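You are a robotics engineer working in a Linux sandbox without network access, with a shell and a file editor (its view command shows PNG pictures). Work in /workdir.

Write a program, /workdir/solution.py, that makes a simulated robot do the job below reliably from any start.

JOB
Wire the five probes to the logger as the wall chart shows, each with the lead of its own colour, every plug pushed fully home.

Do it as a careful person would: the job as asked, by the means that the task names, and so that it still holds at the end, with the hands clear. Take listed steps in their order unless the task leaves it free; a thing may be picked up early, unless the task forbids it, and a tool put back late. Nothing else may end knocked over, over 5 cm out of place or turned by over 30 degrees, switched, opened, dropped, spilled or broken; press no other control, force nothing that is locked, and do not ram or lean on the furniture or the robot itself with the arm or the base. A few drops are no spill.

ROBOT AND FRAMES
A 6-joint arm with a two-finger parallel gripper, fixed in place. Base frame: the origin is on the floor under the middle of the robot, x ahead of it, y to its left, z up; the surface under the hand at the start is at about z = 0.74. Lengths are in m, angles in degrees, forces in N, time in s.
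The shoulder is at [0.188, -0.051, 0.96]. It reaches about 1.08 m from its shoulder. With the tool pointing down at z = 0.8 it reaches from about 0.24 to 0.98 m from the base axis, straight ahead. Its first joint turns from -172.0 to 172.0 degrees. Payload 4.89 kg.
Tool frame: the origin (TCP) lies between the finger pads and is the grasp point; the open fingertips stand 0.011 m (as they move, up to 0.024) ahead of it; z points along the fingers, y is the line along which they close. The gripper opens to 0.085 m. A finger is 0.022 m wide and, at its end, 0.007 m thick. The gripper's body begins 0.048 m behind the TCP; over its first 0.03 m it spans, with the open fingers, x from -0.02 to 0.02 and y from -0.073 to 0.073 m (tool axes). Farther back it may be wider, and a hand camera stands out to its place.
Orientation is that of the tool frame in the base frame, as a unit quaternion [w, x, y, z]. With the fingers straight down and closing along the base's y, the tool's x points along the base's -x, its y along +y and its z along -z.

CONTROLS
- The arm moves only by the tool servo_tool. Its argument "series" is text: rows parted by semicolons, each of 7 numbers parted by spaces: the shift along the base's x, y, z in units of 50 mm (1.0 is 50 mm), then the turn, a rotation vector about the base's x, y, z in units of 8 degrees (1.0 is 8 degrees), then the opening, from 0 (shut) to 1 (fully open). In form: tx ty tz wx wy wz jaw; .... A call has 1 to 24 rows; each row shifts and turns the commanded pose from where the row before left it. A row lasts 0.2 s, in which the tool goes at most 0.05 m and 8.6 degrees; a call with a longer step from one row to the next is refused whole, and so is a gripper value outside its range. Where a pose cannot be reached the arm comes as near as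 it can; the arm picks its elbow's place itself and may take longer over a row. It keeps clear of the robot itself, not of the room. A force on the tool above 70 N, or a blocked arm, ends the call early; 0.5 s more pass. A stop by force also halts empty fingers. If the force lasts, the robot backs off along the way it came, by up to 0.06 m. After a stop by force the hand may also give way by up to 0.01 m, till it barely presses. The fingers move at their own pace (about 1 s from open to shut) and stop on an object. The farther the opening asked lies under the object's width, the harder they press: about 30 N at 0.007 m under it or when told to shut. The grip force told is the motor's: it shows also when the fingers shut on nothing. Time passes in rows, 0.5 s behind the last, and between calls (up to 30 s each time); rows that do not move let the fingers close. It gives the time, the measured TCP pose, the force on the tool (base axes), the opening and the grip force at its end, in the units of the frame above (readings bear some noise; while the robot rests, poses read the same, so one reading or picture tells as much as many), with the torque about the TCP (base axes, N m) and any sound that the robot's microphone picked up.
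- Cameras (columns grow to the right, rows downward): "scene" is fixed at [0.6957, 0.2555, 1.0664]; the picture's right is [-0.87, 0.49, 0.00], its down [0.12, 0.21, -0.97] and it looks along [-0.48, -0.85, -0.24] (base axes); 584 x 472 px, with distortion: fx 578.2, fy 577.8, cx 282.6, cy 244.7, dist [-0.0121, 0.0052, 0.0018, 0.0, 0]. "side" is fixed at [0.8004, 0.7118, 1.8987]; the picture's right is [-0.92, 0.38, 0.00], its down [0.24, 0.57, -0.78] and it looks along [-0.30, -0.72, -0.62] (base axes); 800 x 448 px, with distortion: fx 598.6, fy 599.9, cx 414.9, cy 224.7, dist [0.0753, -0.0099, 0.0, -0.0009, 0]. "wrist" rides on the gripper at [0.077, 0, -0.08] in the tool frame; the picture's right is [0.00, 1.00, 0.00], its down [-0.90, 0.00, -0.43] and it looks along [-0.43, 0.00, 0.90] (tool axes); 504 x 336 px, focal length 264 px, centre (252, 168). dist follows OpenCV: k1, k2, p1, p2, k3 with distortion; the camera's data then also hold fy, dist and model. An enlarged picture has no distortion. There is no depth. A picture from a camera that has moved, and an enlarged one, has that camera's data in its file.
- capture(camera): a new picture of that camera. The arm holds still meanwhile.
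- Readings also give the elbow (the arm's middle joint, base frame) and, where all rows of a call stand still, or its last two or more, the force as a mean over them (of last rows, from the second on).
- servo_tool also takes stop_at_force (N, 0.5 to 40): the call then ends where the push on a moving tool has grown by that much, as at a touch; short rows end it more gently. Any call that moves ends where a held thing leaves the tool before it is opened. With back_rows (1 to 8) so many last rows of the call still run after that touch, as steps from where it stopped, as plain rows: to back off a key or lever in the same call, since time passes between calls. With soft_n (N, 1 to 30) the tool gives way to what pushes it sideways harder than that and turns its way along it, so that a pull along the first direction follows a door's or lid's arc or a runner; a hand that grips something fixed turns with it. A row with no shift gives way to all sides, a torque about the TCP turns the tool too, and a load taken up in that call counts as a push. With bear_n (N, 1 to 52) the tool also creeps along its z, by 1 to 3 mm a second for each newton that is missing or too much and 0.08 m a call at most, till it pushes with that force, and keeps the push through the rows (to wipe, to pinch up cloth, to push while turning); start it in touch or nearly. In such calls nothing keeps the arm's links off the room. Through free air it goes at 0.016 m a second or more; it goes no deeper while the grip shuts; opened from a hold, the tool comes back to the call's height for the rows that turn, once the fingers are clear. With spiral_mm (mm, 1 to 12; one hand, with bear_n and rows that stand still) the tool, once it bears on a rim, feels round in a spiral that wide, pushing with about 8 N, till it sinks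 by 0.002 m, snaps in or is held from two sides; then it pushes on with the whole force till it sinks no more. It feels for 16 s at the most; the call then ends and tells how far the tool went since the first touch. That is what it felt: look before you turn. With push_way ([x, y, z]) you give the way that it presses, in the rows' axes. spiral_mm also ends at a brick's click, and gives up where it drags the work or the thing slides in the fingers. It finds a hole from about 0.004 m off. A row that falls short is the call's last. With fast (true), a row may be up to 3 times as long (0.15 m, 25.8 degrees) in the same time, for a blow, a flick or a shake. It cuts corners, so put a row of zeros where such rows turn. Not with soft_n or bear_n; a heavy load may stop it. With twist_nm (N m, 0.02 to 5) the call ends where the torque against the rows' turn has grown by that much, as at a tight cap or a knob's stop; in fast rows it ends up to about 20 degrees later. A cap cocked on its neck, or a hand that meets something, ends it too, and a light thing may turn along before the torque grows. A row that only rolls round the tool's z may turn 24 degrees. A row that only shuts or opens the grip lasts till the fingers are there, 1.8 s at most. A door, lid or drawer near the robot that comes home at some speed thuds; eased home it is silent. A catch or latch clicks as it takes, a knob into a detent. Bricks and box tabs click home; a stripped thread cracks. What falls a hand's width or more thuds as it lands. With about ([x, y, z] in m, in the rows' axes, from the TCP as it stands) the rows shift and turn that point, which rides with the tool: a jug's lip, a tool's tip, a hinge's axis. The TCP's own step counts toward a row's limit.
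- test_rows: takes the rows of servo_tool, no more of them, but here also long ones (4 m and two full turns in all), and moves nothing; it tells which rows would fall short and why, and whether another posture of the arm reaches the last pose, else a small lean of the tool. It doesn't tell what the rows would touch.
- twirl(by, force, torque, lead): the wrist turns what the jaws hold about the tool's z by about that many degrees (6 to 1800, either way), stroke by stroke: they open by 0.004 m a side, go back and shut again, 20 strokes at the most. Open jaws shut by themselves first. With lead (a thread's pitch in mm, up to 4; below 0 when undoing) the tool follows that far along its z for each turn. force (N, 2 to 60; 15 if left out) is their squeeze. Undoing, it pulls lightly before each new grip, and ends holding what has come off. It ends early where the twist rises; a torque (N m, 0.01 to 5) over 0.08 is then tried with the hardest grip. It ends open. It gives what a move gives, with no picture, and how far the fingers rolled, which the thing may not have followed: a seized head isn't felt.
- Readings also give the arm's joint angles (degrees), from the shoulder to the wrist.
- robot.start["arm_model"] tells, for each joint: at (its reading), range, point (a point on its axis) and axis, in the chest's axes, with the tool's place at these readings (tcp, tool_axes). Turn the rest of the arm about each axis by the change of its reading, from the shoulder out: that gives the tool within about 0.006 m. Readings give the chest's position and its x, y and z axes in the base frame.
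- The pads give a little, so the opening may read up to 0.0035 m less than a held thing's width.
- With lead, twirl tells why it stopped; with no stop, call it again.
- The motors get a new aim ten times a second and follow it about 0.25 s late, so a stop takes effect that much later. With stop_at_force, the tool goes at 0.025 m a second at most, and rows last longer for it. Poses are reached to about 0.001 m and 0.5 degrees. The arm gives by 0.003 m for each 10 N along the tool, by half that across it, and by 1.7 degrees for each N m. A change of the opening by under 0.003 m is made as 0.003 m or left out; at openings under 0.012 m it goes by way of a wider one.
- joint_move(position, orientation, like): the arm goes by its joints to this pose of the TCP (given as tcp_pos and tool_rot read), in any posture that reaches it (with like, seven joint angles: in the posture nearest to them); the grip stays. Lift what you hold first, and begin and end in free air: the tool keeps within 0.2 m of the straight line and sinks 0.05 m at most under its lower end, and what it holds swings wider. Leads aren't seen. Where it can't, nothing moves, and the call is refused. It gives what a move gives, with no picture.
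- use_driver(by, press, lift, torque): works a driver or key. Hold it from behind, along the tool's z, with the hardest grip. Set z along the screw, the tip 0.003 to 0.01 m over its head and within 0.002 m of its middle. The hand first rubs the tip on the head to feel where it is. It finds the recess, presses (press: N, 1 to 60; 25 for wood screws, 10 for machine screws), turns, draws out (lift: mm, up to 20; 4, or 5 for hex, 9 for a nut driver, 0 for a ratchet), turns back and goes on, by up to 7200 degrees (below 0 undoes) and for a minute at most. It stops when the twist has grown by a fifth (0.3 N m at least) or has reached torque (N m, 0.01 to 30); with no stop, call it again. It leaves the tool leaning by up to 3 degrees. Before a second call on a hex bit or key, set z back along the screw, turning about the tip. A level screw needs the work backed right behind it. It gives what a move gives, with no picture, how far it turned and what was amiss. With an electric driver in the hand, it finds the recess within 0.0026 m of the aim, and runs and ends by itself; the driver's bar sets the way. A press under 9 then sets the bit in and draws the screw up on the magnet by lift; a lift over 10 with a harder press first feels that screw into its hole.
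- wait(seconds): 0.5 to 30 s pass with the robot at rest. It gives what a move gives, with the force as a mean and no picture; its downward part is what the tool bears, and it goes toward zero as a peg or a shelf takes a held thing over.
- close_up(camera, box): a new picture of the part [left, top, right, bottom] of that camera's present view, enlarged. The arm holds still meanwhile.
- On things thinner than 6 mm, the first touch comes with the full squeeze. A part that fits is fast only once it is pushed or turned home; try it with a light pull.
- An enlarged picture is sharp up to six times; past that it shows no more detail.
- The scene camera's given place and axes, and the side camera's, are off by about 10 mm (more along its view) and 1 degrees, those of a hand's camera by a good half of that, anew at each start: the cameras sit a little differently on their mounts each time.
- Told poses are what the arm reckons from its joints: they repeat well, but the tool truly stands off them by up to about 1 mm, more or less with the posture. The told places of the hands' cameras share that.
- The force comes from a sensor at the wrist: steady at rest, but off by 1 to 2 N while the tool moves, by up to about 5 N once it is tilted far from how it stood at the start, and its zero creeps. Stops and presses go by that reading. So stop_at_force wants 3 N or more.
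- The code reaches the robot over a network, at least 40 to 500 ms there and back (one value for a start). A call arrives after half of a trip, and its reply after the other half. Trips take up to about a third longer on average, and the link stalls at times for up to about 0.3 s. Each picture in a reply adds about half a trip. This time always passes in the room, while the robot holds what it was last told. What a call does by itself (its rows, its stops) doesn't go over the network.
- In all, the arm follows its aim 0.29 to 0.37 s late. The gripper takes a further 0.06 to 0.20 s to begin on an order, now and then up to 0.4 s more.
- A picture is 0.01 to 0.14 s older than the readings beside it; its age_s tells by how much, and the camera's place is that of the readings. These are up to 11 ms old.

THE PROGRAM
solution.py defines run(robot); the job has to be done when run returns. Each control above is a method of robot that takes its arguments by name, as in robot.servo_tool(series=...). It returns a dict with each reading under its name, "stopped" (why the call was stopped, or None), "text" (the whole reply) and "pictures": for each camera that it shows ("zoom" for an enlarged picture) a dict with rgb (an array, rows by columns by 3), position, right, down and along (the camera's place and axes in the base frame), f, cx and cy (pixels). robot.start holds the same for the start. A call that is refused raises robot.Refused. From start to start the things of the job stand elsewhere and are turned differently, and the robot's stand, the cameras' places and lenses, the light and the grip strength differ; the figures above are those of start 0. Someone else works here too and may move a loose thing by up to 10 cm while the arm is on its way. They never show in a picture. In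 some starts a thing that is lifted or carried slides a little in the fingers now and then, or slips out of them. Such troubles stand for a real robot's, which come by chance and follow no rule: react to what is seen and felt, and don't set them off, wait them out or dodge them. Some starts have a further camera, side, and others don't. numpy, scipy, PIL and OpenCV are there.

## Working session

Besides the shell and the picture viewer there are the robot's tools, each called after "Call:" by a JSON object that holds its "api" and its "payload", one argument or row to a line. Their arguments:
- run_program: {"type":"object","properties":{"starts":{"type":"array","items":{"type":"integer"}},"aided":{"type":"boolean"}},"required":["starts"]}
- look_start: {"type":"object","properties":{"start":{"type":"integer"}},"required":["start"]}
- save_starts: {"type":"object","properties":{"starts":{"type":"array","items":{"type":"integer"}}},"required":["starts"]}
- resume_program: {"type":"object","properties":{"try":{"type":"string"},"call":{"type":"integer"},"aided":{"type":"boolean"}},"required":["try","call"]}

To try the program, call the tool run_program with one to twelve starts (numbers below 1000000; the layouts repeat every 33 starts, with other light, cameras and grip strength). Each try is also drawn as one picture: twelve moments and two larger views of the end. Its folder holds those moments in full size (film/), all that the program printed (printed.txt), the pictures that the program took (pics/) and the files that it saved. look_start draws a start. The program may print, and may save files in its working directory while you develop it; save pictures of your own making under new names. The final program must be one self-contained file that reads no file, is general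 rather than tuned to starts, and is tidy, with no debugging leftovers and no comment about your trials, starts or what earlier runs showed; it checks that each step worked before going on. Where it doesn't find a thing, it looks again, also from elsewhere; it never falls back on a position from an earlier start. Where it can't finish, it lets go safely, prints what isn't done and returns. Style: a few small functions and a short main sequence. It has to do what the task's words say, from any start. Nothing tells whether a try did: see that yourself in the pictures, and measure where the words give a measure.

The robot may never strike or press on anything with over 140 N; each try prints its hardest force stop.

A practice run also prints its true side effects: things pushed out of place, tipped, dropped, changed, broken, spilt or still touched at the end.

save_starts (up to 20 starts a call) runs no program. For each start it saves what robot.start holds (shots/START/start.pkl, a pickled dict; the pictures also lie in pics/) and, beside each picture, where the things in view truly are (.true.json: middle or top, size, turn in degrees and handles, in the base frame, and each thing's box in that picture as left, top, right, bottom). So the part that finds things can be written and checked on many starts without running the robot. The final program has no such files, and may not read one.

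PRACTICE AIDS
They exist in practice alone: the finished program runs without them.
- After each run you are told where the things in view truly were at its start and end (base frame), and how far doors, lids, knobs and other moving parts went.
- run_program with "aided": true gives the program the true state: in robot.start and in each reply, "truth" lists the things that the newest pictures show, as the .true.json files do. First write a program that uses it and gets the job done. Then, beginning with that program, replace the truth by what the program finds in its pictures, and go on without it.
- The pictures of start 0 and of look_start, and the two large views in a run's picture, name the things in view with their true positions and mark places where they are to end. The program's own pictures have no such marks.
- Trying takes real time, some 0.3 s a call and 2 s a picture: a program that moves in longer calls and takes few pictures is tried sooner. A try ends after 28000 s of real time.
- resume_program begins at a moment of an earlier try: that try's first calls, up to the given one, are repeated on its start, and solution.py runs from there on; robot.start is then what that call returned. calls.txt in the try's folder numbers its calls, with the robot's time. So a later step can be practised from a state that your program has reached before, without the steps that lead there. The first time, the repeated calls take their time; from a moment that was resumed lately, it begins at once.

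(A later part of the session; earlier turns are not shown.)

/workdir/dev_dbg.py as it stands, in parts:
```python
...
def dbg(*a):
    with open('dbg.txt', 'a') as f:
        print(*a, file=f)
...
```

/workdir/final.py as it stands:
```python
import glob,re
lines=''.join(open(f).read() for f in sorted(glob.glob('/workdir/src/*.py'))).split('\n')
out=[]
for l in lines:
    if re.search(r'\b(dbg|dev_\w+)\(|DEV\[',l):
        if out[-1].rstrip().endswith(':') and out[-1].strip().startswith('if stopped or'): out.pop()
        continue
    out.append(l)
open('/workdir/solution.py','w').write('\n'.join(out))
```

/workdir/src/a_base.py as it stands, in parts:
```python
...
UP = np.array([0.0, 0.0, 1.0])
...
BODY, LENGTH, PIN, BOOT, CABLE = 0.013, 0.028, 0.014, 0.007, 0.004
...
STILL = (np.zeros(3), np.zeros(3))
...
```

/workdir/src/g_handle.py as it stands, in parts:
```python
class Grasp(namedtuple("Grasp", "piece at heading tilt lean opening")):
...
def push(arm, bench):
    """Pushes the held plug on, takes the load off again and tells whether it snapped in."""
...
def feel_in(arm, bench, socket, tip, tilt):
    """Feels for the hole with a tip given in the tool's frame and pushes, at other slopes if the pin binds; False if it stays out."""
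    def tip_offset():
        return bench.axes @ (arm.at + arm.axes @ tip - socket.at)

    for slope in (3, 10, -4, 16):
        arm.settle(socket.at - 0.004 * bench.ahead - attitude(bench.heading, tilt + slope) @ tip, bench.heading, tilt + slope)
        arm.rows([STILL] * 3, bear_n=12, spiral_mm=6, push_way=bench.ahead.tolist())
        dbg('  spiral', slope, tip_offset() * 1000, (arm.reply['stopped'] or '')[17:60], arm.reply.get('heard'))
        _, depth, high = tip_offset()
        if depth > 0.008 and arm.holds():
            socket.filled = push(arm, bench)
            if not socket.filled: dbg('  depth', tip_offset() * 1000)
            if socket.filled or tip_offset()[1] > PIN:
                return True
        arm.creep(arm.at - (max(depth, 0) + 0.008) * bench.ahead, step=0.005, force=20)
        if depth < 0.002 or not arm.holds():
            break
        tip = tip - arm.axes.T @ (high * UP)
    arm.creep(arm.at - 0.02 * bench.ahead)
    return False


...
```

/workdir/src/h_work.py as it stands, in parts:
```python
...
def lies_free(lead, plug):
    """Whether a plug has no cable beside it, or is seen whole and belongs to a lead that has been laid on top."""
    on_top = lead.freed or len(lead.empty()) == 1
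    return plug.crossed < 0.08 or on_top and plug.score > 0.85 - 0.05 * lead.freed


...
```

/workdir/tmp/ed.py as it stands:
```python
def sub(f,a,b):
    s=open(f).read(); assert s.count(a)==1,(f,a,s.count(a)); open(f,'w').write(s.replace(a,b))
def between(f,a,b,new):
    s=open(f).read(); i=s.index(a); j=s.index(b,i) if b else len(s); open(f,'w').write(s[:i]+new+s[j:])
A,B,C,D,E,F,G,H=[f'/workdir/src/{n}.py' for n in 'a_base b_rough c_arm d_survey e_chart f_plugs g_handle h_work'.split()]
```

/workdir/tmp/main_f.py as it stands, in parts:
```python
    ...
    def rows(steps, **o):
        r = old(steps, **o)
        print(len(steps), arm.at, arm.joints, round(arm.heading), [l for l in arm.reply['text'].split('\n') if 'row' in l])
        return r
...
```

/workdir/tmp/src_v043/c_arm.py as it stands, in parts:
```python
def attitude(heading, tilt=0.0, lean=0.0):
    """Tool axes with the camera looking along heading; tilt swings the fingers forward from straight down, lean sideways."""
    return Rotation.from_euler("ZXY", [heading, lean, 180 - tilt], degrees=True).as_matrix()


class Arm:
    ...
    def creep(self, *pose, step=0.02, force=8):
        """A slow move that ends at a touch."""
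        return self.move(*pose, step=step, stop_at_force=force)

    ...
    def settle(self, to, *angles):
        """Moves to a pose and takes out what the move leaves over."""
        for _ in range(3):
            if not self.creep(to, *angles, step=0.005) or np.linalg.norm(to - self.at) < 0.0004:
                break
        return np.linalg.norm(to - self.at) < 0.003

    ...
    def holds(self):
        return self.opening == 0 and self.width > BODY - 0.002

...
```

```bash
cd /workdir && cat src/b_rough.py src/d_survey.py src/e_chart.py src/f_plugs.py
```

```text
def find_probe_row(view, res=0.004):
    """The middle of the probes' tops, the heading of their sockets and a score from 0 to 1."""
    span = np.arange(-1.1, 1.1, res)
    ground = grid(UP * (TABLE + 0.085), way(0), way(90), span, span)
    ab = chroma(view.rgb)
    tops = [cv2.blur(view.sample(ground, colour_share(ab, c)), (7, 7)) for c in CHROMA]
    spots = []
    for top in tops:
        rows, cols = np.nonzero(top[::2, ::2] > 0.5)
        spots.append(ground[rows * 2, cols * 2])
    best = (None, None, 0.0)
    if not all(len(s) for s in spots):
        return best
    for heading in range(0, 360, 3):
        ahead, right = way(heading), way(heading - 90)
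        first = spots[0][spots[0] @ ahead > 0]
        if not len(first):
            continue

        def seen(k, shift):
            at = (first + k * PITCH * right + shift * ahead)[:, 1::-1].T
            return ndimage.map_coordinates(tops[k], (at - span[0]) / res, order=1)

        fits = np.array([(seen(k, -0.008) + seen(k, 0.008)) / 2 - (seen(k, -0.06) + seen(k, 0.06)) / 2 for k in range(4)])
        score = (fits.mean(0) + fits.min(0)) / 2
        if score.max() > best[2]:
            best = (first[score.argmax()] + 2 * PITCH * right, heading, score.max())
    return best


def find_probes(arm):
    """The rough middle of the probes' sockets and the heading into them, confirmed by the wrist camera."""
    guesses = sorted((find_probe_row(View(p)) for p in arm.robot.start["pictures"].values()), key=lambda g: -g[2])
    sweep = [(arm.hub * [1, 1, 0] + 0.62 * way(h) + UP * (TABLE + 0.085), h) for h in (-45, -75, -15, 15, 45)]
    for middle, heading in [g[:2] for g in guesses if g[2] > 0.45] + sweep:
        ahead = way(heading)
        for gap in (0.2, 0.15, 0.1):
            arm.move(arm.at + ahead * np.clip((middle - arm.at) @ ahead - gap, 0, 0.15))
            if arm.aim(middle, heading, 12, 0.36):
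                break
        middle, heading, score = find_probe_row(arm.look())
        if score > 0.7:
            return middle * [1, 1, 0] - 0.025 * way(heading) + UP * (TABLE + PROBE_HOLE), wrap(heading)
    raise Failure("the probes were not found")


def dark_discs(view, middle, right, wide, high, res=0.0002):
    """Pixels of the things that look like a socket's hole on an upright face, best first."""
    face = grid(middle, right, -UP, np.arange(-wide, wide, res), np.arange(-high, high, res))
    half = round(0.0044 / res)
    disc = (np.hypot(*np.mgrid[-half:half + 1, -half:half + 1]) * res > 0.0022).astype(np.float32)
    match = cv2.matchTemplate(view.sample(face).max(2).astype(np.float32), disc, cv2.TM_CCOEFF_NORMED)
    peaks = np.argwhere(((match == ndimage.maximum_filter(match, half)) & (match > 0.75))[1:-1, 1:-1]) + 1
    found = []
    for row, col in sorted(peaks, key=lambda p: -match[tuple(p)]):
        down, across = (0.5 * (a - c) / (a - 2 * b + c - 1e-9) for a, b, c in (match[row - 1:row + 2, col], match[row, col - 1:col + 2]))
        found.append(view.project(face[row + half, col + half] + res * (across * right - down * UP)))
    return np.reshape(found, (-1, 2))


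def socket_row(middle, heading):
    return middle + np.arange(-2, 3)[:, None] * PITCH * way(heading - 90)


def match_row(view, guess, heading):
    """The middle and heading of the row of five holes near guess, or None."""
    spots = view.meet(dark_discs(view, guess, way(heading - 90), 0.19, 0.035, 0.0004), guess, UP)
    best, most = None, 3.0
    for a, b in itertools.permutations(spots, 2):
        gaps, across = round(np.linalg.norm(b - a) / PITCH), heading_of(b - a) + 90
        if gaps in (3, 4) and abs(wrap(across - heading)) < 8:
            for first in range(5 - gaps):
                holes = a + np.arange(-first, 5 - first)[:, None] * (b - a) / gaps
                middle = view.eye + (holes[2] - view.eye) * gaps * PITCH / np.linalg.norm(b - a)
                misses = np.linalg.norm(holes[:, None] - spots, axis=2).min(1)
                count = np.clip(1.5 - misses / 0.004, 0, 1).sum() - 5 * np.linalg.norm(middle - guess)
                if count > most:
                    best, most = (middle, across), count
    return best


def survey_row(arm, guesses, heading):
    """Finds a row of sockets near one of the guesses and takes pictures of it from several sides."""
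    for (turn, tilt, distance), guess in itertools.product(((0, 30, 0.26), (10, 25, 0.22), (-10, 35, 0.3)), guesses):
        arm.aim(guess, heading + turn, tilt, distance)
        first = arm.look([84, 56, 420, 280])
        row = match_row(first, guess, heading)
        if row:
            pictures = [first.picture]
            for turn, tilt, distance, below in ((30, 20, 0.22, 5), (0, 0, 0.2, 22), (-30, 20, 0.22, 5)):
                arm.aim(row[0], row[1] + turn, tilt, distance, below)
                top = round(84 + 264 * np.tan(np.radians(below)) * 0.75)
                pictures.append(arm.look([126, top, 378, top + 168]).picture)
            return np.append(*row), pictures
    raise Failure("a row of sockets was not found")


def adjust(rows, pictures):
    """Fits both rows of sockets and the wrist camera's mount to the holes in all the pictures."""
    def holes(x, k):
        return socket_row(x[4 * k:4 * k + 3], x[4 * k + 3])

    def errors(x):
        views = {(k, i): View(p, x[8:]) for k in (0, 1) for i, p in enumerate(pictures[k])}
        misses = [(views[k, i].project(holes(x, k)[j]) - pixel) * 0.22 / views[k, i].f for k, i, j, pixel in seen]
        return np.append(np.array(misses) / 0.0002, x[8:] / ([0.006] * 3 + [0.01] * 3))

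    x = np.concatenate([*rows, np.zeros(6)])
    for window in (0.016, 0.009, 0.007):
        seen = [(k, i, j, pixel) for k in (0, 1) for i, p in enumerate(pictures[k]) for j, hole in enumerate(holes(x, k))
                for pixel in dark_discs(View(p, x[8:]), hole, way(x[4 * k + 3] - 90), window, window)[:1]]
        fit = least_squares(errors, x, loss="soft_l1", x_scale="jac")
        x = fit.x
    good = np.sum(np.abs(fit.fun[:-6]).reshape(-1, 2).max(1) < 3)
    return holes(x, 0), holes(x, 1), x[8:], good


def survey(arm):
    """The bench's frame and its ten sockets; calibrates the wrist camera on the way."""
    for _ in range(3):
        middle, heading = find_probes(arm)
        probes, probe_pictures = survey_row(arm, [middle], heading)
        beside = probes[:3] + UP * (PORT_HOLE - PROBE_HOLE)
        ports, port_pictures = survey_row(arm, [beside + t * way(probes[3] - 90) for t in (0.29, 0.38, -0.29)], probes[3])
        probes, ports, mount, good = adjust([probes, ports], [probe_pictures, port_pictures])
        if good >= 22:
            arm.mount = mount
            return Bench(probes, ports)
    raise Failure("the sockets could not be measured")


class Bench:
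    """Places by how far they lie right of the middle probe, behind the sockets' faces and above the table."""

    def __init__(self, probes, ports):
        self.probes, self.ports = probes, ports
        self.heading = heading_of(probes[4] - probes[0] + ports[4] - ports[0]) + 90
        self.origin = probes[2] * [1, 1, 0] + TABLE * UP
        self.right, self.ahead = way(self.heading - 90), way(self.heading)
        self.axes = np.array([self.right, self.ahead, UP])
        self.sockets = []

    def place(self, *local):
        return self.origin + np.array(local) @ self.axes

    def local(self, point):
        return (point - self.origin) @ self.axes.T

    def margin(self, point):
        """How far a point lies inside the edges of the free part of the table."""
        right, ahead, _ = self.local(point)
        return min(ahead - FRONT, right - LEFT, RIGHT - right)

    def gap(self, points):
        """The least distance from the points to the devices, the wall and the plugs that are in."""
        logger = self.local(self.ports[2])[0]
        boxes = [((-0.125, 0, 0), (0.125, 0.08, 0.09)), ((logger - 0.118, 0, 0), (logger + 0.118, 0.08, 0.067)), ((-9, WALL, 0), (9, 9, 9))]
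        boxes += [(self.local(s.at) - (0.007, 0.04, 0.007), self.local(s.at) + (0.007, 0, 0.007)) for s in self.sockets if s.filled]
        local = self.local(points)
        return min(np.linalg.norm(local - np.clip(local, low, high), axis=-1).min() for low, high in boxes)

    def hides(self, point, eye):
        """Whether a device or a plug that is in stands between the eye and a point."""
        return self.gap(np.linspace(point, eye, 150)) < 0.001


def read_digit(view, bench, start, res=0.0003):
    """The digit that ends the text in the box right of start, or None if it is unclear."""
    box = view.sample(grid(start, bench.right, -UP, np.arange(0.004, 0.1, res), np.arange(-0.012, 0.012, res)))
    grey = cv2.GaussianBlur(box.mean(2), (0, 0), 1)
    paper, ink = np.percentile(grey, [75, 4])
    labels, _ = ndimage.label(grey < (paper + ink) / 2)
    glyphs = [(rows, cols) for rows, cols in ndimage.find_objects(labels)
              if 0.01 < (rows.stop - rows.start) * res < 0.02 and (cols.stop - cols.start) * res > 0.006]
    if not glyphs:
        return None
    glyph = cv2.resize(paper - grey[max(glyphs, key=lambda g: g[1].start)], (24, 32), interpolation=cv2.INTER_AREA)
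    likeness = {}
    for digit, stroke in DIGITS.items():
        drawn = cv2.polylines(np.zeros((32, 24)), [np.int32(np.reshape(stroke, (-1, 2)) * (1.9, 2.7) + 2.5)], False, 1, 5)
        likeness[digit] = np.corrcoef(cv2.GaussianBlur(drawn, (0, 0), 1.5).ravel(), glyph.ravel())[0, 1]
    second, best = sorted(likeness, key=likeness.get)[-2:]
    return best if likeness[best] > max(0.6, likeness[second] + 0.08) else None


def chart_lines(view, bench, res=0.001):
    """Where each coloured line of the chart ends on the right."""
    wall = grid(bench.place(0, WALL, 0), bench.right, UP, np.arange(-0.25, 0.55, res), np.arange(0.55, 0.11, -res))
    ab = chroma(view.rgb)
    ends = {}
    for colour in CHROMA:
        labels, _ = ndimage.label(view.sample(wall, colour_share(ab, colour, np.median(ab, (0, 1)))) > 0.3, np.ones((3, 3)))
        rows, cols = np.nonzero(labels == np.bincount(labels.ravel(), labels.ravel() > 0).argmax())
        if 0.15 < np.ptp(cols) * res < 0.5:
            ends[colour] = wall[round(rows[cols > cols.max() - 15].mean()), cols.max()]
    return ends


def read_chart(arm, bench):
    """The logger's port for each colour; white takes the one that the coloured lines leave."""
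    for across, turn, distance in ((0.15, -15, 0.4), (0.18, -5, 0.38), (0.12, -25, 0.46), (0.15, -15, 0.5)):
        arm.aim(bench.place(across, WALL, 0.29), bench.heading + turn, 48, distance, -7)
        view, ports = arm.look([84, 0, 420, 224]), {}
        wide = View(dict(view.picture, f=view.f / 1.5, cx=252, cy=168), arm.mount)
        for colour, end in chart_lines(view, bench).items():
            col, row = np.clip(wide.project(end + 0.05 * bench.right), (48, 32), (456, 304)).round()
            ports[colour] = read_digit(arm.look([col - 48, row - 32, col + 48, row + 32]), bench, end)
        left = set(DIGITS) - set(ports.values())
        if len(left) == 1:
            return dict(ports, white=left.pop())
    raise Failure("the chart could not be read")


Piece = namedtuple("Piece", "colour width at heading score crossed", defaults=(1, 0))


def bare_wood(flat, res):
    """The table as it would look with nothing on it."""
    coarse = cv2.medianBlur(cv2.resize(flat, None, fx=res / 0.003, fy=res / 0.003, interpolation=cv2.INTER_AREA), 21)
    ab = chroma(coarse)
    warmth = ab[..., 0] - ab[..., 1]
    usual = np.median(ab[warmth >= np.percentile(warmth, 30)], 0)
    other = (np.linalg.norm(ab - usual, axis=2) > 0.17) | (coarse.max(2) < 0.35 * np.median(coarse.max(2)))
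    nearest = ndimage.distance_transform_edt(ndimage.binary_dilation(other, iterations=2), return_distances=False, return_indices=True)
    return cv2.resize(coarse[tuple(nearest)], flat.shape[1::-1])


class Plan:
    """A picture laid flat on the table, as maps of the leads' colours, of black and of all that is not wood."""

    def __init__(self, view, bench, rights, aheads, res):
        self.view, self.bench, self.res, self.corner = view, bench, res, np.array([rights[0], aheads[0]])
        self.ground = grid(bench.place(0, 0, BODY / 2), bench.right, bench.ahead, np.arange(*rights, res), np.arange(*aheads, res))
        flat = view.sample(self.ground)
        seen = view.sample(self.ground, np.ones(view.rgb.shape[:2], np.float32)) > 0.99
        flat[~seen] = np.median(flat[seen], 0) if seen.any() else 0
        wood = bare_wood(flat, res)
        ab, light = chroma(flat) - chroma(wood), np.log((flat + 8.0) / (wood + 8.0))
        self.black = ramp((flat.max(2) + 8.0) / (wood.max(2) + 8.0), 0.65, 0.4)
        self.colours = {c: ramp(toward(ab, tint), 0.35, 0.75) for c, tint in ON_WOOD.items()}
        self.colours["blue"] *= 1 - self.black
        self.colours["white"] = ramp(np.linalg.norm(ab - ON_WOOD["white"], axis=2), 0.22, 0.12) * ramp(light[..., 2], 0.15, 0.45)
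        strength = np.linalg.norm(ab, axis=2) + 1e-6
        self.clutter = np.maximum(ramp(strength, 0.13, 0.23), self.colours["white"])
        self.cables = {c: self.clutter * ramp(ab @ unit(tint) / strength, 0.8, 0.9) for c, tint in ON_WOOD.items()}
        self.cables["blue"] *= ramp(light[..., 0], -0.3, -0.5)
        self.cables["white"] = self.colours["white"]

    def mean(self, image, poses, *boxes):
        """Means of image over boxes (back, front, left, right) in the frames of poses (right, ahead, angle)."""
        spots = np.concatenate([np.mgrid[a:b:round((b - a) / 0.0015) * 1j + 1j, c:d:round((d - c) / 0.0015) * 1j + 1j].reshape(2, -1)
                                for a, b, c, d in boxes], 1)
        at = (poses[:, :1] + 1j * poses[:, 1:2] + np.exp(1j * poses[:, 2:]) * (spots[0] + 1j * spots[1]) - complex(*self.corner)) / self.res
        return cv2.remap(image, at.real.astype(np.float32), at.imag.astype(np.float32), cv2.INTER_LINEAR).mean(1)

    def likeness(self, colour, poses):
        """How much there is of a coloured body with bare flanks and a black boot behind it."""
        share = self.colours[colour]
        body = self.mean(share, poses, (-0.0135, 0.0135, -0.006, 0.006))
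        flanks = self.mean(share, poses, (-0.014, 0.014, 0.0075, 0.0105), (-0.014, 0.014, -0.0105, -0.0075),
                           (0.015, 0.021, -0.006, 0.006), (-0.021, -0.015, -0.006, 0.006))
        boot = self.mean(self.black, poses, (-0.022, -0.016, -0.002, 0.002))
        bare = 1 - self.mean(self.black, poses, (-0.024, -0.017, 0.007, 0.01), (-0.024, -0.017, -0.01, -0.007))
        return (body - 0.8 * flanks) * (0.4 + 0.6 * boot * (0.5 + 0.5 * bare))

    def fit(self, colour, spot):
        """The plug that best explains the maps around spot."""
        offsets = np.mgrid[-0.009:0.009:7j, -0.009:0.009:7j, 0:2 * np.pi:37j].reshape(3, -1).T
        pose = np.append(spot, 0)
        for scale in (1, 0.4, 0.15, 0.06):
            scores = self.likeness(colour, pose + offsets)
            pose = (pose + offsets)[np.argsort(-scores)[:3 if scale < 1 else 1]].mean(0)
            offsets = np.mgrid[-0.003:0.003:7j, -0.003:0.003:7j, -0.2:0.2:9j].reshape(3, -1).T * scale
        return self.piece(colour, BODY, pose, scores.max())

    def piece(self, colour, width, pose, score):
        crossed = max(self.mean(self.clutter, pose[None], (-0.022, 0.028, side - 0.004, side + 0.004))[0] for side in (-0.014, 0.014))
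        return Piece(colour, width, self.bench.place(*pose[:2], width / 2), wrap(np.degrees(pose[2]) + self.bench.heading - 90), score, crossed)

    def spots(self, image, size):
        """Where a map stands out from its surroundings at that size."""
        fine, wide = (cv2.GaussianBlur(image, (0, 0), k * size / self.res) for k in (0.3, 0.92))
        peaks = np.argwhere((fine - wide == ndimage.maximum_filter(fine - wide, round(1.15 * size / self.res))) & (fine - wide > 0.27))
        return [self.corner + peak[::-1] * self.res for peak in peaks if not self.bench.hides(self.ground[tuple(peak)], self.view.eye)]

    def plugs(self, colour):
        fits = (self.fit(colour, spot) for spot in self.spots(self.colours[colour], BODY))
        return distinct([p for p in fits if p.score > 0.36 and not self.bench.hides(p.at - 0.02 * way(p.heading), self.view.eye)])

    def stretches(self, colour):
        """Straight pieces of a lead's cable with bare table on both sides."""
        found = []
        for spot in self.spots(self.cables[colour], 0.006):
            poses = np.array([(*spot, angle) for angle in np.radians(np.arange(0, 180, 5))])
            scores = (self.mean(self.cables[colour], poses, (-0.018, 0.018, -0.0008, 0.0008))
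                      - 3 * self.mean(self.clutter, poses, (-0.014, 0.014, 0.006, 0.014), (-0.014, 0.014, -0.014, -0.006)))
            found += [self.piece(colour, CABLE, poses[scores.argmax()] + (0, 0, turn), scores.max()) for turn in (0, np.pi)]
        return [piece for piece in found if piece.score > 0.45]


def distinct(plugs):
    """The best of each group of finds that are the same plug, best first."""
    kept = []
    for plug in sorted(plugs, key=lambda p: -p.score):
        if all(np.linalg.norm(plug.at - other.at) > 0.014 for other in kept):
            kept.append(plug)
    return kept
```

```bash
cd /workdir && cat tmp/spirals.py; python3 tmp/spirals.py 2>&1 | tail -80; cat tmp/rep.sh; ls runs | tail -5
```

```text
import re,glob,numpy as np
rows=[]
for f in sorted(glob.glob('/workdir/runs/0*/dbg.txt')):
    run=f.split('/')[3]
    if int(run[:3])<28 or 49<int(run[:3])<61: continue
    ls=[l for l in open(f) if '!move' not in l]
    for i,l in enumerate(ls):
        m=re.match(r'  spiral (\S* ?)\[(.*?)\](.*)',l)
        if not m: continue
        v=np.array(m[2].split(),float); nxt=ls[i+1].split() if i+1<len(ls) else ['-','-','-']
        rows.append((v,'sank' in m[3],m[1],' '.join(nxt[:3]) if nxt[0]=='push' else nxt[0],run))
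good=np.array([r[0] for r in rows if r[3].startswith('push True')])
print(len(good),np.percentile(good,[0,1,5,50,95,99,100],axis=0).round(1).T, sum(not r[1] for r in rows if r[3].startswith('push True')))
for r in sorted(rows,key=lambda r:r[0][1]):
    if not r[3].startswith('push True') or abs(r[0][2])>3.3 or r[0][1]<8 or not r[1]: print(r[0].round(1),*r[1:])
559 [[-1.4 -1.3 -1.  -0.   0.9  1.4  1.7]
 [ 7.3  8.2  9.  11.  12.8 13.6 15.2]
 [-6.5 -2.6 -1.4  0.3  1.8  2.7  3.7]] 0
[ 0.   0.6 -0.2] True 9  set 043_start70
[2.2 1.2 5.7] False -4  set 043_start70
[-1.2  1.9 -0.1] True 16  set 061_start73
[-0.   2.   0.1] True 9  set 043_start57
[-1.4  2.3  0.2] True 10  spiral 061_start73
[0.5 2.5 1. ] True 16  set 061_start67
[-0.   2.5  0.4] True -4  spiral 036_start40
[-0.   3.1 -3.2] True 2  spiral 043_start70
[-0.1  3.4  0.1] True 9  spiral 049_start54
[0.1 3.5 1.6] True 2  spiral 036_start40
[-0.2  3.7  0.1] True 9  spiral 049_start54
[-0.3  3.7  3.1] True  spiral 035_start12
[0.8 4.  1.7] True 3  spiral 061_start67
[0.2 4.1 0.1] True 9  spiral 042_start36
[0.8 4.1 5.7] False 2  spiral 043_start70
[ 0.4  4.1 -2. ] True 2  spiral 043_start57
[ 0.3  4.2 -0. ] True 10  spiral 061_start132
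[-0.4  4.2  0.4] True 10  spiral 061_start145
[0.5 4.7 0.3] True 10  spiral 061_start67
[-1.4  4.7  0.2] True 10  spiral 061_start92
[-0.2  4.7 -2.1] True 2  spiral 049_start54
[-1.6  4.8  0.1] True 10  spiral 061_start73
[ 0.4  4.8 -2.5] True 2  spiral 042_start36
[-0.1  4.8 -0. ] True 4  - 036_start40
[-0.3  4.9  1.5] True  - 035_start12
[0.2 5.8 1.7] True 2  spiral 036_start40
[-0.2  5.8  0.4] True 10  spiral 061_start77
[0.5 5.9 6.1] False 9  spiral 043_start70
[-1.5  6.  -0.4] True 3  spiral 061_start92
[-0.3  6.   1.7] True 3  spiral 061_start77
[-1.3  6.  -0.4] True -4  spiral 061_start73
[ 0.4  6.3 -4.5] True 3  spiral 061_start132
[-0.8  6.4  4.3] True  push False -11.6 034_start37
[-1.2  6.4  0.7] True 3  spiral 061_start73
[ 0.1  6.5 -2.6] True 3  spiral 061_start145
[-0.3  6.9  3.2] True 2  spiral 043_start79
[ 1.   7.  -5.8] True  push False -18.7 028_start46
[ 0.5  7.1 -0.5] True -4  spiral 061_start67
[0.7 7.2 1. ] True 2  spiral 049_start99
[-0.6  7.3  4.6] True  push False -10.3 034_start37
[0.4 7.3 2.2] True 3  spiral 061_start67
[-0.3  7.3 -6.5] True  push True -17.5 034_start66
[-11.6   7.5   2.5] False 2  spiral 049_start103
[-0.2  7.7 -1. ] True 2  spiral 049_start54
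[-1.4  7.8  0.8] True 3  spiral 061_start73
[0.7 7.8 3.6] True 2  spiral 041_start1007
[0.5 7.9 3.3] True 2  spiral 049_start112
[-0.3  8.   0.1] True  push False -23.9 035_start12
[0.5 8.4 3.3] True 2  push True -10.4 049_start99
[0.2 8.8 0.1] True 10  spiral 036_start40
[ 0.6  9.  -3.8] True 2  push True -10.9 043_start58
[0.1 9.1 2.4] True 2  push False -21.1 049_start112
[2.  9.2 7. ] False 2  push False -10.0 043_start70
[-1.1  9.2  6.8] False 3  push False -11.0 061_start73
[-0.4  9.2  2.5] True 2  push False -18.2 043_start51
[-0.1  9.4  1.5] True 2  push False -20.8 043_start57
[-0.2  9.5 -0.4] True -4  push False -19.9 049_start54
[ 1.2  9.9 -2.4] True 3  push False -11.5 061_start129
[-0.9 10.3  0.2] True 3  push False -20.8 061_start94
[ 0.6 10.3  4.8] True 2  push False -11.3 041_start1007
[-0.2 10.4  0.6] True 2  push False -20.6 043_start48
[-0.1 10.5  4.9] True 9  push False -21.8 049_start103
[-1.1 11.   3.7] True 3  push True -10.4 061_start92
[ 0.  11.3  1.8] True 2  push False -18.4 042_start43
[ 0.8 12.1 -4.1] True 2  push True -11.4 043_start58
[ 0.1 12.3  2.1] True 2  push False -22.5 043_start57
[-1.1 12.3 -1.5] True  push False -13.9 034_start37
[ 1.  12.6 -3.5] True 2  push True -11.0 043_start58
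[-0.4 12.8  1.3] True 3  push False -18.0 061_start117
[ 1.1 13.6 -3.5] True 2  push True -11.3 043_start58
[-3.4 15.9  2.7] False 2  push False -10.6 041_start1007
[ -0.9  20.7 -10. ] True 2  push False -11.3 041_start1007
for d in $(ls -d /workdir/runs/$1_*); do echo "== $d"; python3 /workdir/tmp/show.py $d | cut -c1-${2:-400}; done
061_start73
061_start77
061_start91
061_start92
061_start94
```

```bash
cd /workdir && cat > tmp/seqs.py <<'E'
import re,glob,numpy as np
for f in sorted(glob.glob('/workdir/runs/0*/dbg.txt')):
    run=f.split('/')[3]
    if int(run[:3])<36 or 49<int(run[:3])<61: continue
    ls=[l for l in open(f) if '!move' not in l]
    seq=[];last=''
    for i,l in enumerate(ls):
        if l.startswith('  closer'): last=l.strip()[:80]
        if l.startswith('PICK'): pick=l.strip().split()[-2:]
        if l.startswith('  grip'): gw=l.split()[2]
        m=re.match(r'  spiral (\S* ?)\[(.*?)\](.*)',l)
        if m:
            v=np.array(m[2].split(),float); seq.append(f"{m[1].strip()}:d{v[1]:.1f},h{v[2]:.1f}{'' if 'sank' in m[3] else '(no)'}")
        elif l.startswith('  push') and seq: seq.append('P'+l.split()[1][0])
        elif l.startswith('  depth'): pass
        elif seq:
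            if len(seq)>2 or seq[-1]!='PT': print(run,gw,pick,' '.join(seq))
            seq=[]
E
python3 tmp/seqs.py
```

```text
036_start40 0.0133 ['s0.84)', '0'] 2:d5.8,h1.7 10:d9.1,h0.3 PT
041_start1007 0.0 ['0', '-13'] 2:d20.7,h-10.0 PF
041_start1007 0.0 ['s0.81)', '0'] 2:d10.3,h4.8 PF
041_start1007 0.0133 ['0', '-13'] 2:d7.8,h3.6 9:d11.3,h1.2 PT
041_start1007 0.0 ['c0.26)', '0'] 2:d15.9,h2.7(no) PF
042_start36 0.0127 ['s0.80)', '0'] 2:d4.8,h-2.5 9:d4.1,h0.1 -4:d9.7,h-0.6 PT
042_start43 0.008 ['s0.91)', '0'] 2:d11.3,h1.8 PF
043_start48 0.008 ['s0.87)', '0'] 2:d10.4,h0.6 PF
043_start51 0.0084 ['s0.88)', '0'] 2:d9.2,h2.5 PF
043_start57 0.0132 ['s0.90)', '0'] 2:d4.1,h-2.0 9:d2.0,h0.1
043_start57 0.0127 ['s0.88)', '0'] 2:d9.4,h1.5 PF
043_start57 0.0127 ['30', '-13'] 2:d12.3,h2.1 PF
043_start70 0.0132 ['c0.38)', '0'] 2:d3.1,h-3.2 9:d0.6,h-0.2
043_start70 0.0184 ['c0.05)', '0'] 2:d4.1,h5.7(no) 9:d5.9,h6.1(no) -4:d1.2,h5.7(no)
043_start70 0.0 ['c0.29)', '0'] 2:d9.2,h7.0(no) PF
043_start79 0.0127 ['s0.82)', '0'] 2:d6.9,h3.2 9:d10.8,h0.5 PT
049_start103 0.0133 ['s0.88)', '0'] 2:d7.5,h2.5(no) 9:d10.5,h4.9 PF
049_start112 0.0133 ['s0.79)', '0'] 2:d9.1,h2.4 PF
049_start112 0.0133 ['s0.79)', '0'] 2:d7.9,h3.3 9:d12.4,h0.9 PT
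049_start54 0.0129 ['s0.78)', '0'] 2:d4.7,h-2.1 9:d3.5,h0.1 -4:d9.4,h-0.5 PT
049_start54 0.0129 ['s0.86)', '0'] 2:d7.7,h-1.0 9:d3.7,h0.1 -4:d9.5,h-0.4 PF
049_start99 0.014 ['0', '-13'] 2:d7.2,h1.0 9:d9.9,h2.7 PT
061_start117 0.013 ['s0.92)', '0'] 3:d12.8,h1.3 PF 10:d10.7,h0.4 PT
061_start129 0.0129 ['s0.89)', '0'] 3:d9.9,h-2.4 PF
061_start132 0.0132 ['s0.90)', '10'] 3:d6.3,h-4.5 10:d4.2,h-0.0 -4:d11.6,h-0.6 PT
061_start145 0.0129 ['s0.90)', '0'] 3:d6.5,h-2.6 10:d4.2,h0.4 -4:d11.0,h-0.6 PT
061_start67 0.0132 ['s0.88)', '0'] 3:d4.0,h1.7 10:d4.7,h0.3 -4:d7.1,h-0.5 16:d2.5,h1.0
061_start67 0.0127 ['s0.86)', '0'] 3:d7.3,h2.2 10:d8.3,h0.6 PT
061_start73 0.0133 ['s0.90)', '0'] 3:d7.8,h0.8 10:d2.3,h0.2 -4:d6.0,h-0.4 16:d1.9,h-0.1
061_start73 0.0133 ['s0.84)', '0'] 3:d9.2,h6.8(no) PF
061_start73 0.0133 ['s0.81)', '0'] 3:d6.4,h0.7 10:d4.8,h0.1 -4:d10.6,h-0.7 PT
061_start77 0.0132 ['s0.66)', '0'] 3:d6.0,h1.7 10:d5.8,h0.4 -4:d10.5,h-0.6 PT
061_start92 0.0129 ['s0.81)', '0'] 3:d6.0,h-0.4 10:d4.7,h0.2 -4:d11.4,h-0.9 PT
061_start94 0.0127 ['s0.87)', '0'] 3:d10.3,h0.2 PF 10:d12.5,h0.2 PT
```

```bash
cd /workdir && cp -r src tmp/src_v061 && python3 - <<'E'
exec(open('tmp/ed.py').read())
between(G,'    for slope in (3, 10, -4, 16):','    arm.creep(arm.at - 0.02 * bench.ahead)\n    return False','''    entered = False
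    for slope in (2, 9, -4, -8, 15):
        arm.settle(socket.at - 0.004 * bench.ahead - attitude(bench.heading, tilt + slope) @ tip, bench.heading, tilt + slope)
        felt = arm.rows([STILL] * 3, bear_n=12, spiral_mm=6, push_way=bench.ahead.tolist()) or ""
        dbg('  spiral', slope, tip_offset() * 1000, (arm.reply['stopped'] or '')[17:60], arm.reply.get('heard'))
        _, depth, high = tip_offset()
        if "sank" in felt and depth > PIN / 2 and abs(high) < 0.0045 and arm.holds():
            socket.filled = push(arm, bench)
            if not socket.filled: dbg('  depth', tip_offset() * 1000)
            if socket.filled or tip_offset()[1] > PIN:
                return True
        arm.creep(arm.at - (max(tip_offset()[1], 0) + 0.008) * bench.ahead, step=0.005, force=20)
        if depth > 0.002:
            entered, tip = True, tip - arm.axes.T @ (high * UP)
        if not (entered and arm.holds()):
            break
''')
sub(H,'0.85 - 0.05 * lead.freed','0.85 - 0.15 * lead.freed')
E
grep -h "spiral" runs/061_start*/calls.txt | head -3 | cut -c1-600; grep -h "spiral" runs/061_start73/dbg.txt | cut -c1-200 | head -20; grep -n -B3 -A25 "d20.7" /dev/null; python3 tmp/show.py runs/061_start67 | cut -c1-220 | sed -n 1,60p
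```

```text
  spiral 3 [-1.0563 10.096   2.3839]  it sank and bears again, or is held from t None
  spiral 3 [-1.0193 11.7843  1.6748]  it sank and bears again, or is held from t None
  spiral 3 [-1.2591  9.5375  1.0357]  it sank and bears again, or is held from t None
  spiral 3 [-0.8109 11.2761  1.3935]  it sank and bears again, or is held from t None
  spiral 3 [-1.4432  7.834   0.7819]  it sank and bears again, or is held from t None
  spiral 10 [-1.3734  2.2512  0.151 ]  it sank and bears again, or is held from t None
  spiral -4 [-1.3342  5.9912 -0.3662]  it sank and bears again, or is held from t None
  spiral 16 [-1.1593  1.9304 -0.0512]  it sank and bears again, or is held from t None
  spiral 3 [-1.0614  9.1964  6.7687]  None
  spiral 3 [-1.4124 10.2946  1.5371]  it sank and bears again, or is held from t None
  spiral 3 [-1.0218 10.783   1.7651]  it sank and bears again, or is held from t None
  spiral 3 [-1.2107  6.4419  0.7473]  it sank and bears again, or is held from t None
  spiral 10 [-1.6088  4.7883  0.139 ]  it sank and bears again, or is held from t None
  spiral -4 [-1.2887 10.5994 -0.6566]  it sank and bears again, or is held from t None
  spiral 3 [-0.8923 11.2609  2.032 ]  it sank and bears again, or is held from t None
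  spiral 3 [-1.1881 10.6445  2.4862]  it sank and bears again, or is held from t None
  spiral 3 [-0.5646 11.0998  2.3478]  it sank and bears again, or is held from t None
2 SCAN 184  | PICK None None
3 SCAN 192  | PICK None None | PICK w~(0.094 -0.033 50 s0.69) 30 | closer [w~(0.099 -0.036 60 s0.64)] | down 1.7 10.8 False | grip 209 0.0027 [0.4 3.3 11.] 1.4 | set down [0.098 -0.136 0.025] [-0.118 0.016 0.] | !move 23
6 SCAN 404  | PICK y(0.093 -0.216 123 s0.88) 0 | closer [y(0.093 -0.215 122 s0.94)] | down 0.5 1.0 False | grip 422 0.0132 [-0.5 0.4 0.7] 0.3 | hoist [0.28 -0.2 0.] | spiral 3 [0.8 4.0 1.7] sank None | spiral 10 [0.5 4.7
8 SCAN 642  | PICK y(0.216 -0.207 140 s0.37 c0.04) 0 | closer []
9 SCAN 666  | down 0.7 0.6 False | grip 683 0.0132 [-0.8 -1. 1.] -0.6 | unplug True [0.9 -0.2 0.5] pop | hoist [0.28 -0.2 0.] | spiral 3 [0.5 9.9 -0.6] sank None | push True -11.1 [-1.1 -3.8 3.7] -1.5
10 SCAN 773 
11 SCAN 782  | PICK y(0.204 -0.205 -34 s0.50 c0.11) 0 | closer [y(0.205 -0.204 -34 s0.70 c0.15)]
12 SCAN 798  | PICK y~(0.179 -0.238 145 s0.61) 0 | closer [y~(0.177 -0.238 145 s0.60)] | down 0.7 2.4 False | grip 820 0.0027 [-0.8 -0.2 3.1] 0.3 | set down [0.179 -0.160 0.024] [0.060 -0.079 0.]
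13 SCAN 858 
14 SCAN 867  | PICK y(0.204 -0.130 -36 s0.48 c0.34) 0 | closer []
15 SCAN 880  | down 0.9 0.8 False | grip 898 0.0132 [-2.2 -2.9 0.8] 0.1 | unplug True [0.6 -0.2 0.1] pop | hoist [0.28 -0.2 0.] | spiral 3 [0.5 9.0 0.0] sank None | push True -11.4 [-0.5 -3.6 3.1] -2.1
16 SCAN 986 
17 SCAN 994  | PICK y(0.144 -0.187 -26 s0.60 c0.12) 0 | closer [y(0.144 -0.186 -28 s0.60 c0.14)]
18 SCAN 1009  | PICK y~(0.100 -0.165 -125 s0.96) 0 | closer [y~(0.095 -0.160 -125 s1.00)] | down 0.8 2.0 False | grip 1028 0.0032 [0.4 -0.7 2.7] 0.4 | set down [0.090 -0.154 0.024] [0.049 -0.085 0.]
19 SCAN 1062  | PICK y(0.121 -0.206 -84 s0.42 c0.08) 0 | closer [y(0.122 -0.204 -85 s0.42 c0.13)]
20 SCAN 1077 
21 SCAN 1085  | down 0.3 0.8 False | grip 1102 0.0127 [-1.5 -1.7 0.] -0.7 | unplug True [0.7 -0.7 -0.6] pop | hoist [0.28 -0.2 0.] | spiral 3 [0.4 9.2 -0.6] sank None | push True -11.1 [-2.1 -3.5 2.9] -1.6
26 SCAN 1518  | PICK y(0.244 -0.160 -32 s0.78 c0.45) 0 | closer [y(0.244 -0.158 -32 s0.76 c0.44)] | down 1.2 1.3 False | grip 1536 0.0127 [1.9 0.5 2.5] 0.1 | !move 1537 r1F [-0.000 -0.000 -0.029] [1.3 -1.1 1.3] | set dow
OK 0:r 1:r 4:w 5:w 7:y 22:g 23:g 24:b 25:b 27:y
outs 10 0.2 1.0 0.88 []
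All ten plugs are home.
```

```bash
cd /workdir && cat dev_dbg.py build.sh; python3 final.py && python3 -m pyflakes solution.py 2>&1 | head; python3 - <<'E'
import ast,collections
src=open('/workdir/solution.py').read()
t=ast.parse(src)
# unused locals / globals
names=collections.Counter(n.id for n in ast.walk(t) if isinstance(n,ast.Name) and isinstance(n.ctx,ast.Load))
attrs=collections.Counter(n.attr for n in ast.walk(t) if isinstance(n,ast.Attribute) and isinstance(n.ctx,ast.Load))
for n in ast.walk(t):
    if isinstance(n,ast.FunctionDef):
        st={m.id for m in ast.walk(n) if isinstance(m,ast.Name) and isinstance(m.ctx,ast.Store)}|{a.arg for a in n.args.args}
        ld={m.id for m in ast.walk(n) if isinstance(m,ast.Name) and isinstance(m.ctx,ast.Load)}
        if st-ld-{'_'}: print(n.name,st-ld)
        if not names[n.name] and not attrs[n.name]: print('unused fn',n.name)
for n in t.body:
    if isinstance(n,ast.Assign):
        for m in ast.walk(n):
            if isinstance(m,ast.Name) and isinstance(m.ctx,ast.Store) and not names[m.id]: print('unused global',m.id)
for n in ast.walk(t):
    if isinstance(n,ast.Attribute) and isinstance(n.ctx,ast.Store) and not attrs[n.attr]: print('unused attr',n.attr)
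print(max(len(l) for l in src.split('\n')),len(src.split('\n')))
E
```

```text
np.set_printoptions(precision=4, suppress=True, linewidth=220, legacy='1.25')
DEV = {}
def dbg(*a):
    with open('dbg.txt', 'a') as f:
        print(*a, file=f)
def show(bench, p):
    t, n, _ = bench.local(p.at)
    return f"{p.colour[0]}{'~' * (p.width < 0.01)}({t:.3f} {n:.3f} {wrap(p.heading - bench.heading):.0f} s{p.score:.2f}" + (f" c{p.crossed:.2f})" if p.crossed > 0.005 else ")")
def dev_bench(arm, bench):
    import pickle
    DEV['bench'] = bench
    pickle.dump(dict(probes=bench.probes, ports=bench.ports, mount=arm.mount), open('bench.pkl', 'wb'))
def dev_look(arm, tag):
    if 'truth' not in arm.robot.start:
        return
    r = arm.robot.close_up(camera='wrist', box=[189, 168, 315, 294])
    ps = [t for t in r['truth'] if 'plug' in t['name']]
    if ps:
        t = min(ps, key=lambda t: np.linalg.norm(t['centre'] - arm.at - arm.axes @ [0, 0, 0.02]))
        dbg('  hand', tag, (arm.axes.T @ (t['centre'] - arm.at) * 1000).round(1), t.get('tilt'), round(arm.tilt))
def dev_snap(arm):
    if 'truth' in arm.robot.start:
        arm.robot.capture(camera='scene')
def dev_twin(arm, bench, colour):
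    if 'truth' in arm.robot.start:
        r = arm.robot.capture(camera='scene')
        ps = [t for t in r['truth'] if t['name'] == colour + ' plug' and np.linalg.norm(t['centre'] - arm.at) > 0.06]
        dbg('  twin', bench.local(arm.at).round(3), [(bench.local(np.array(t['centre'])).round(3).tolist(), t.get('tilt')) for t in ps])
cd /workdir && cat src/*.py dev_dbg.py > solution.py && python3 -c "import solution"
python3.13: No module named pyflakes
unused fn run
unused fn __init__
unused fn __init__
unused fn __init__
unused fn __init__
unused fn __init__
unused fn __init__
156 932
```

```bash
cd /workdir && sh build.sh
```

```text
(no output)
```

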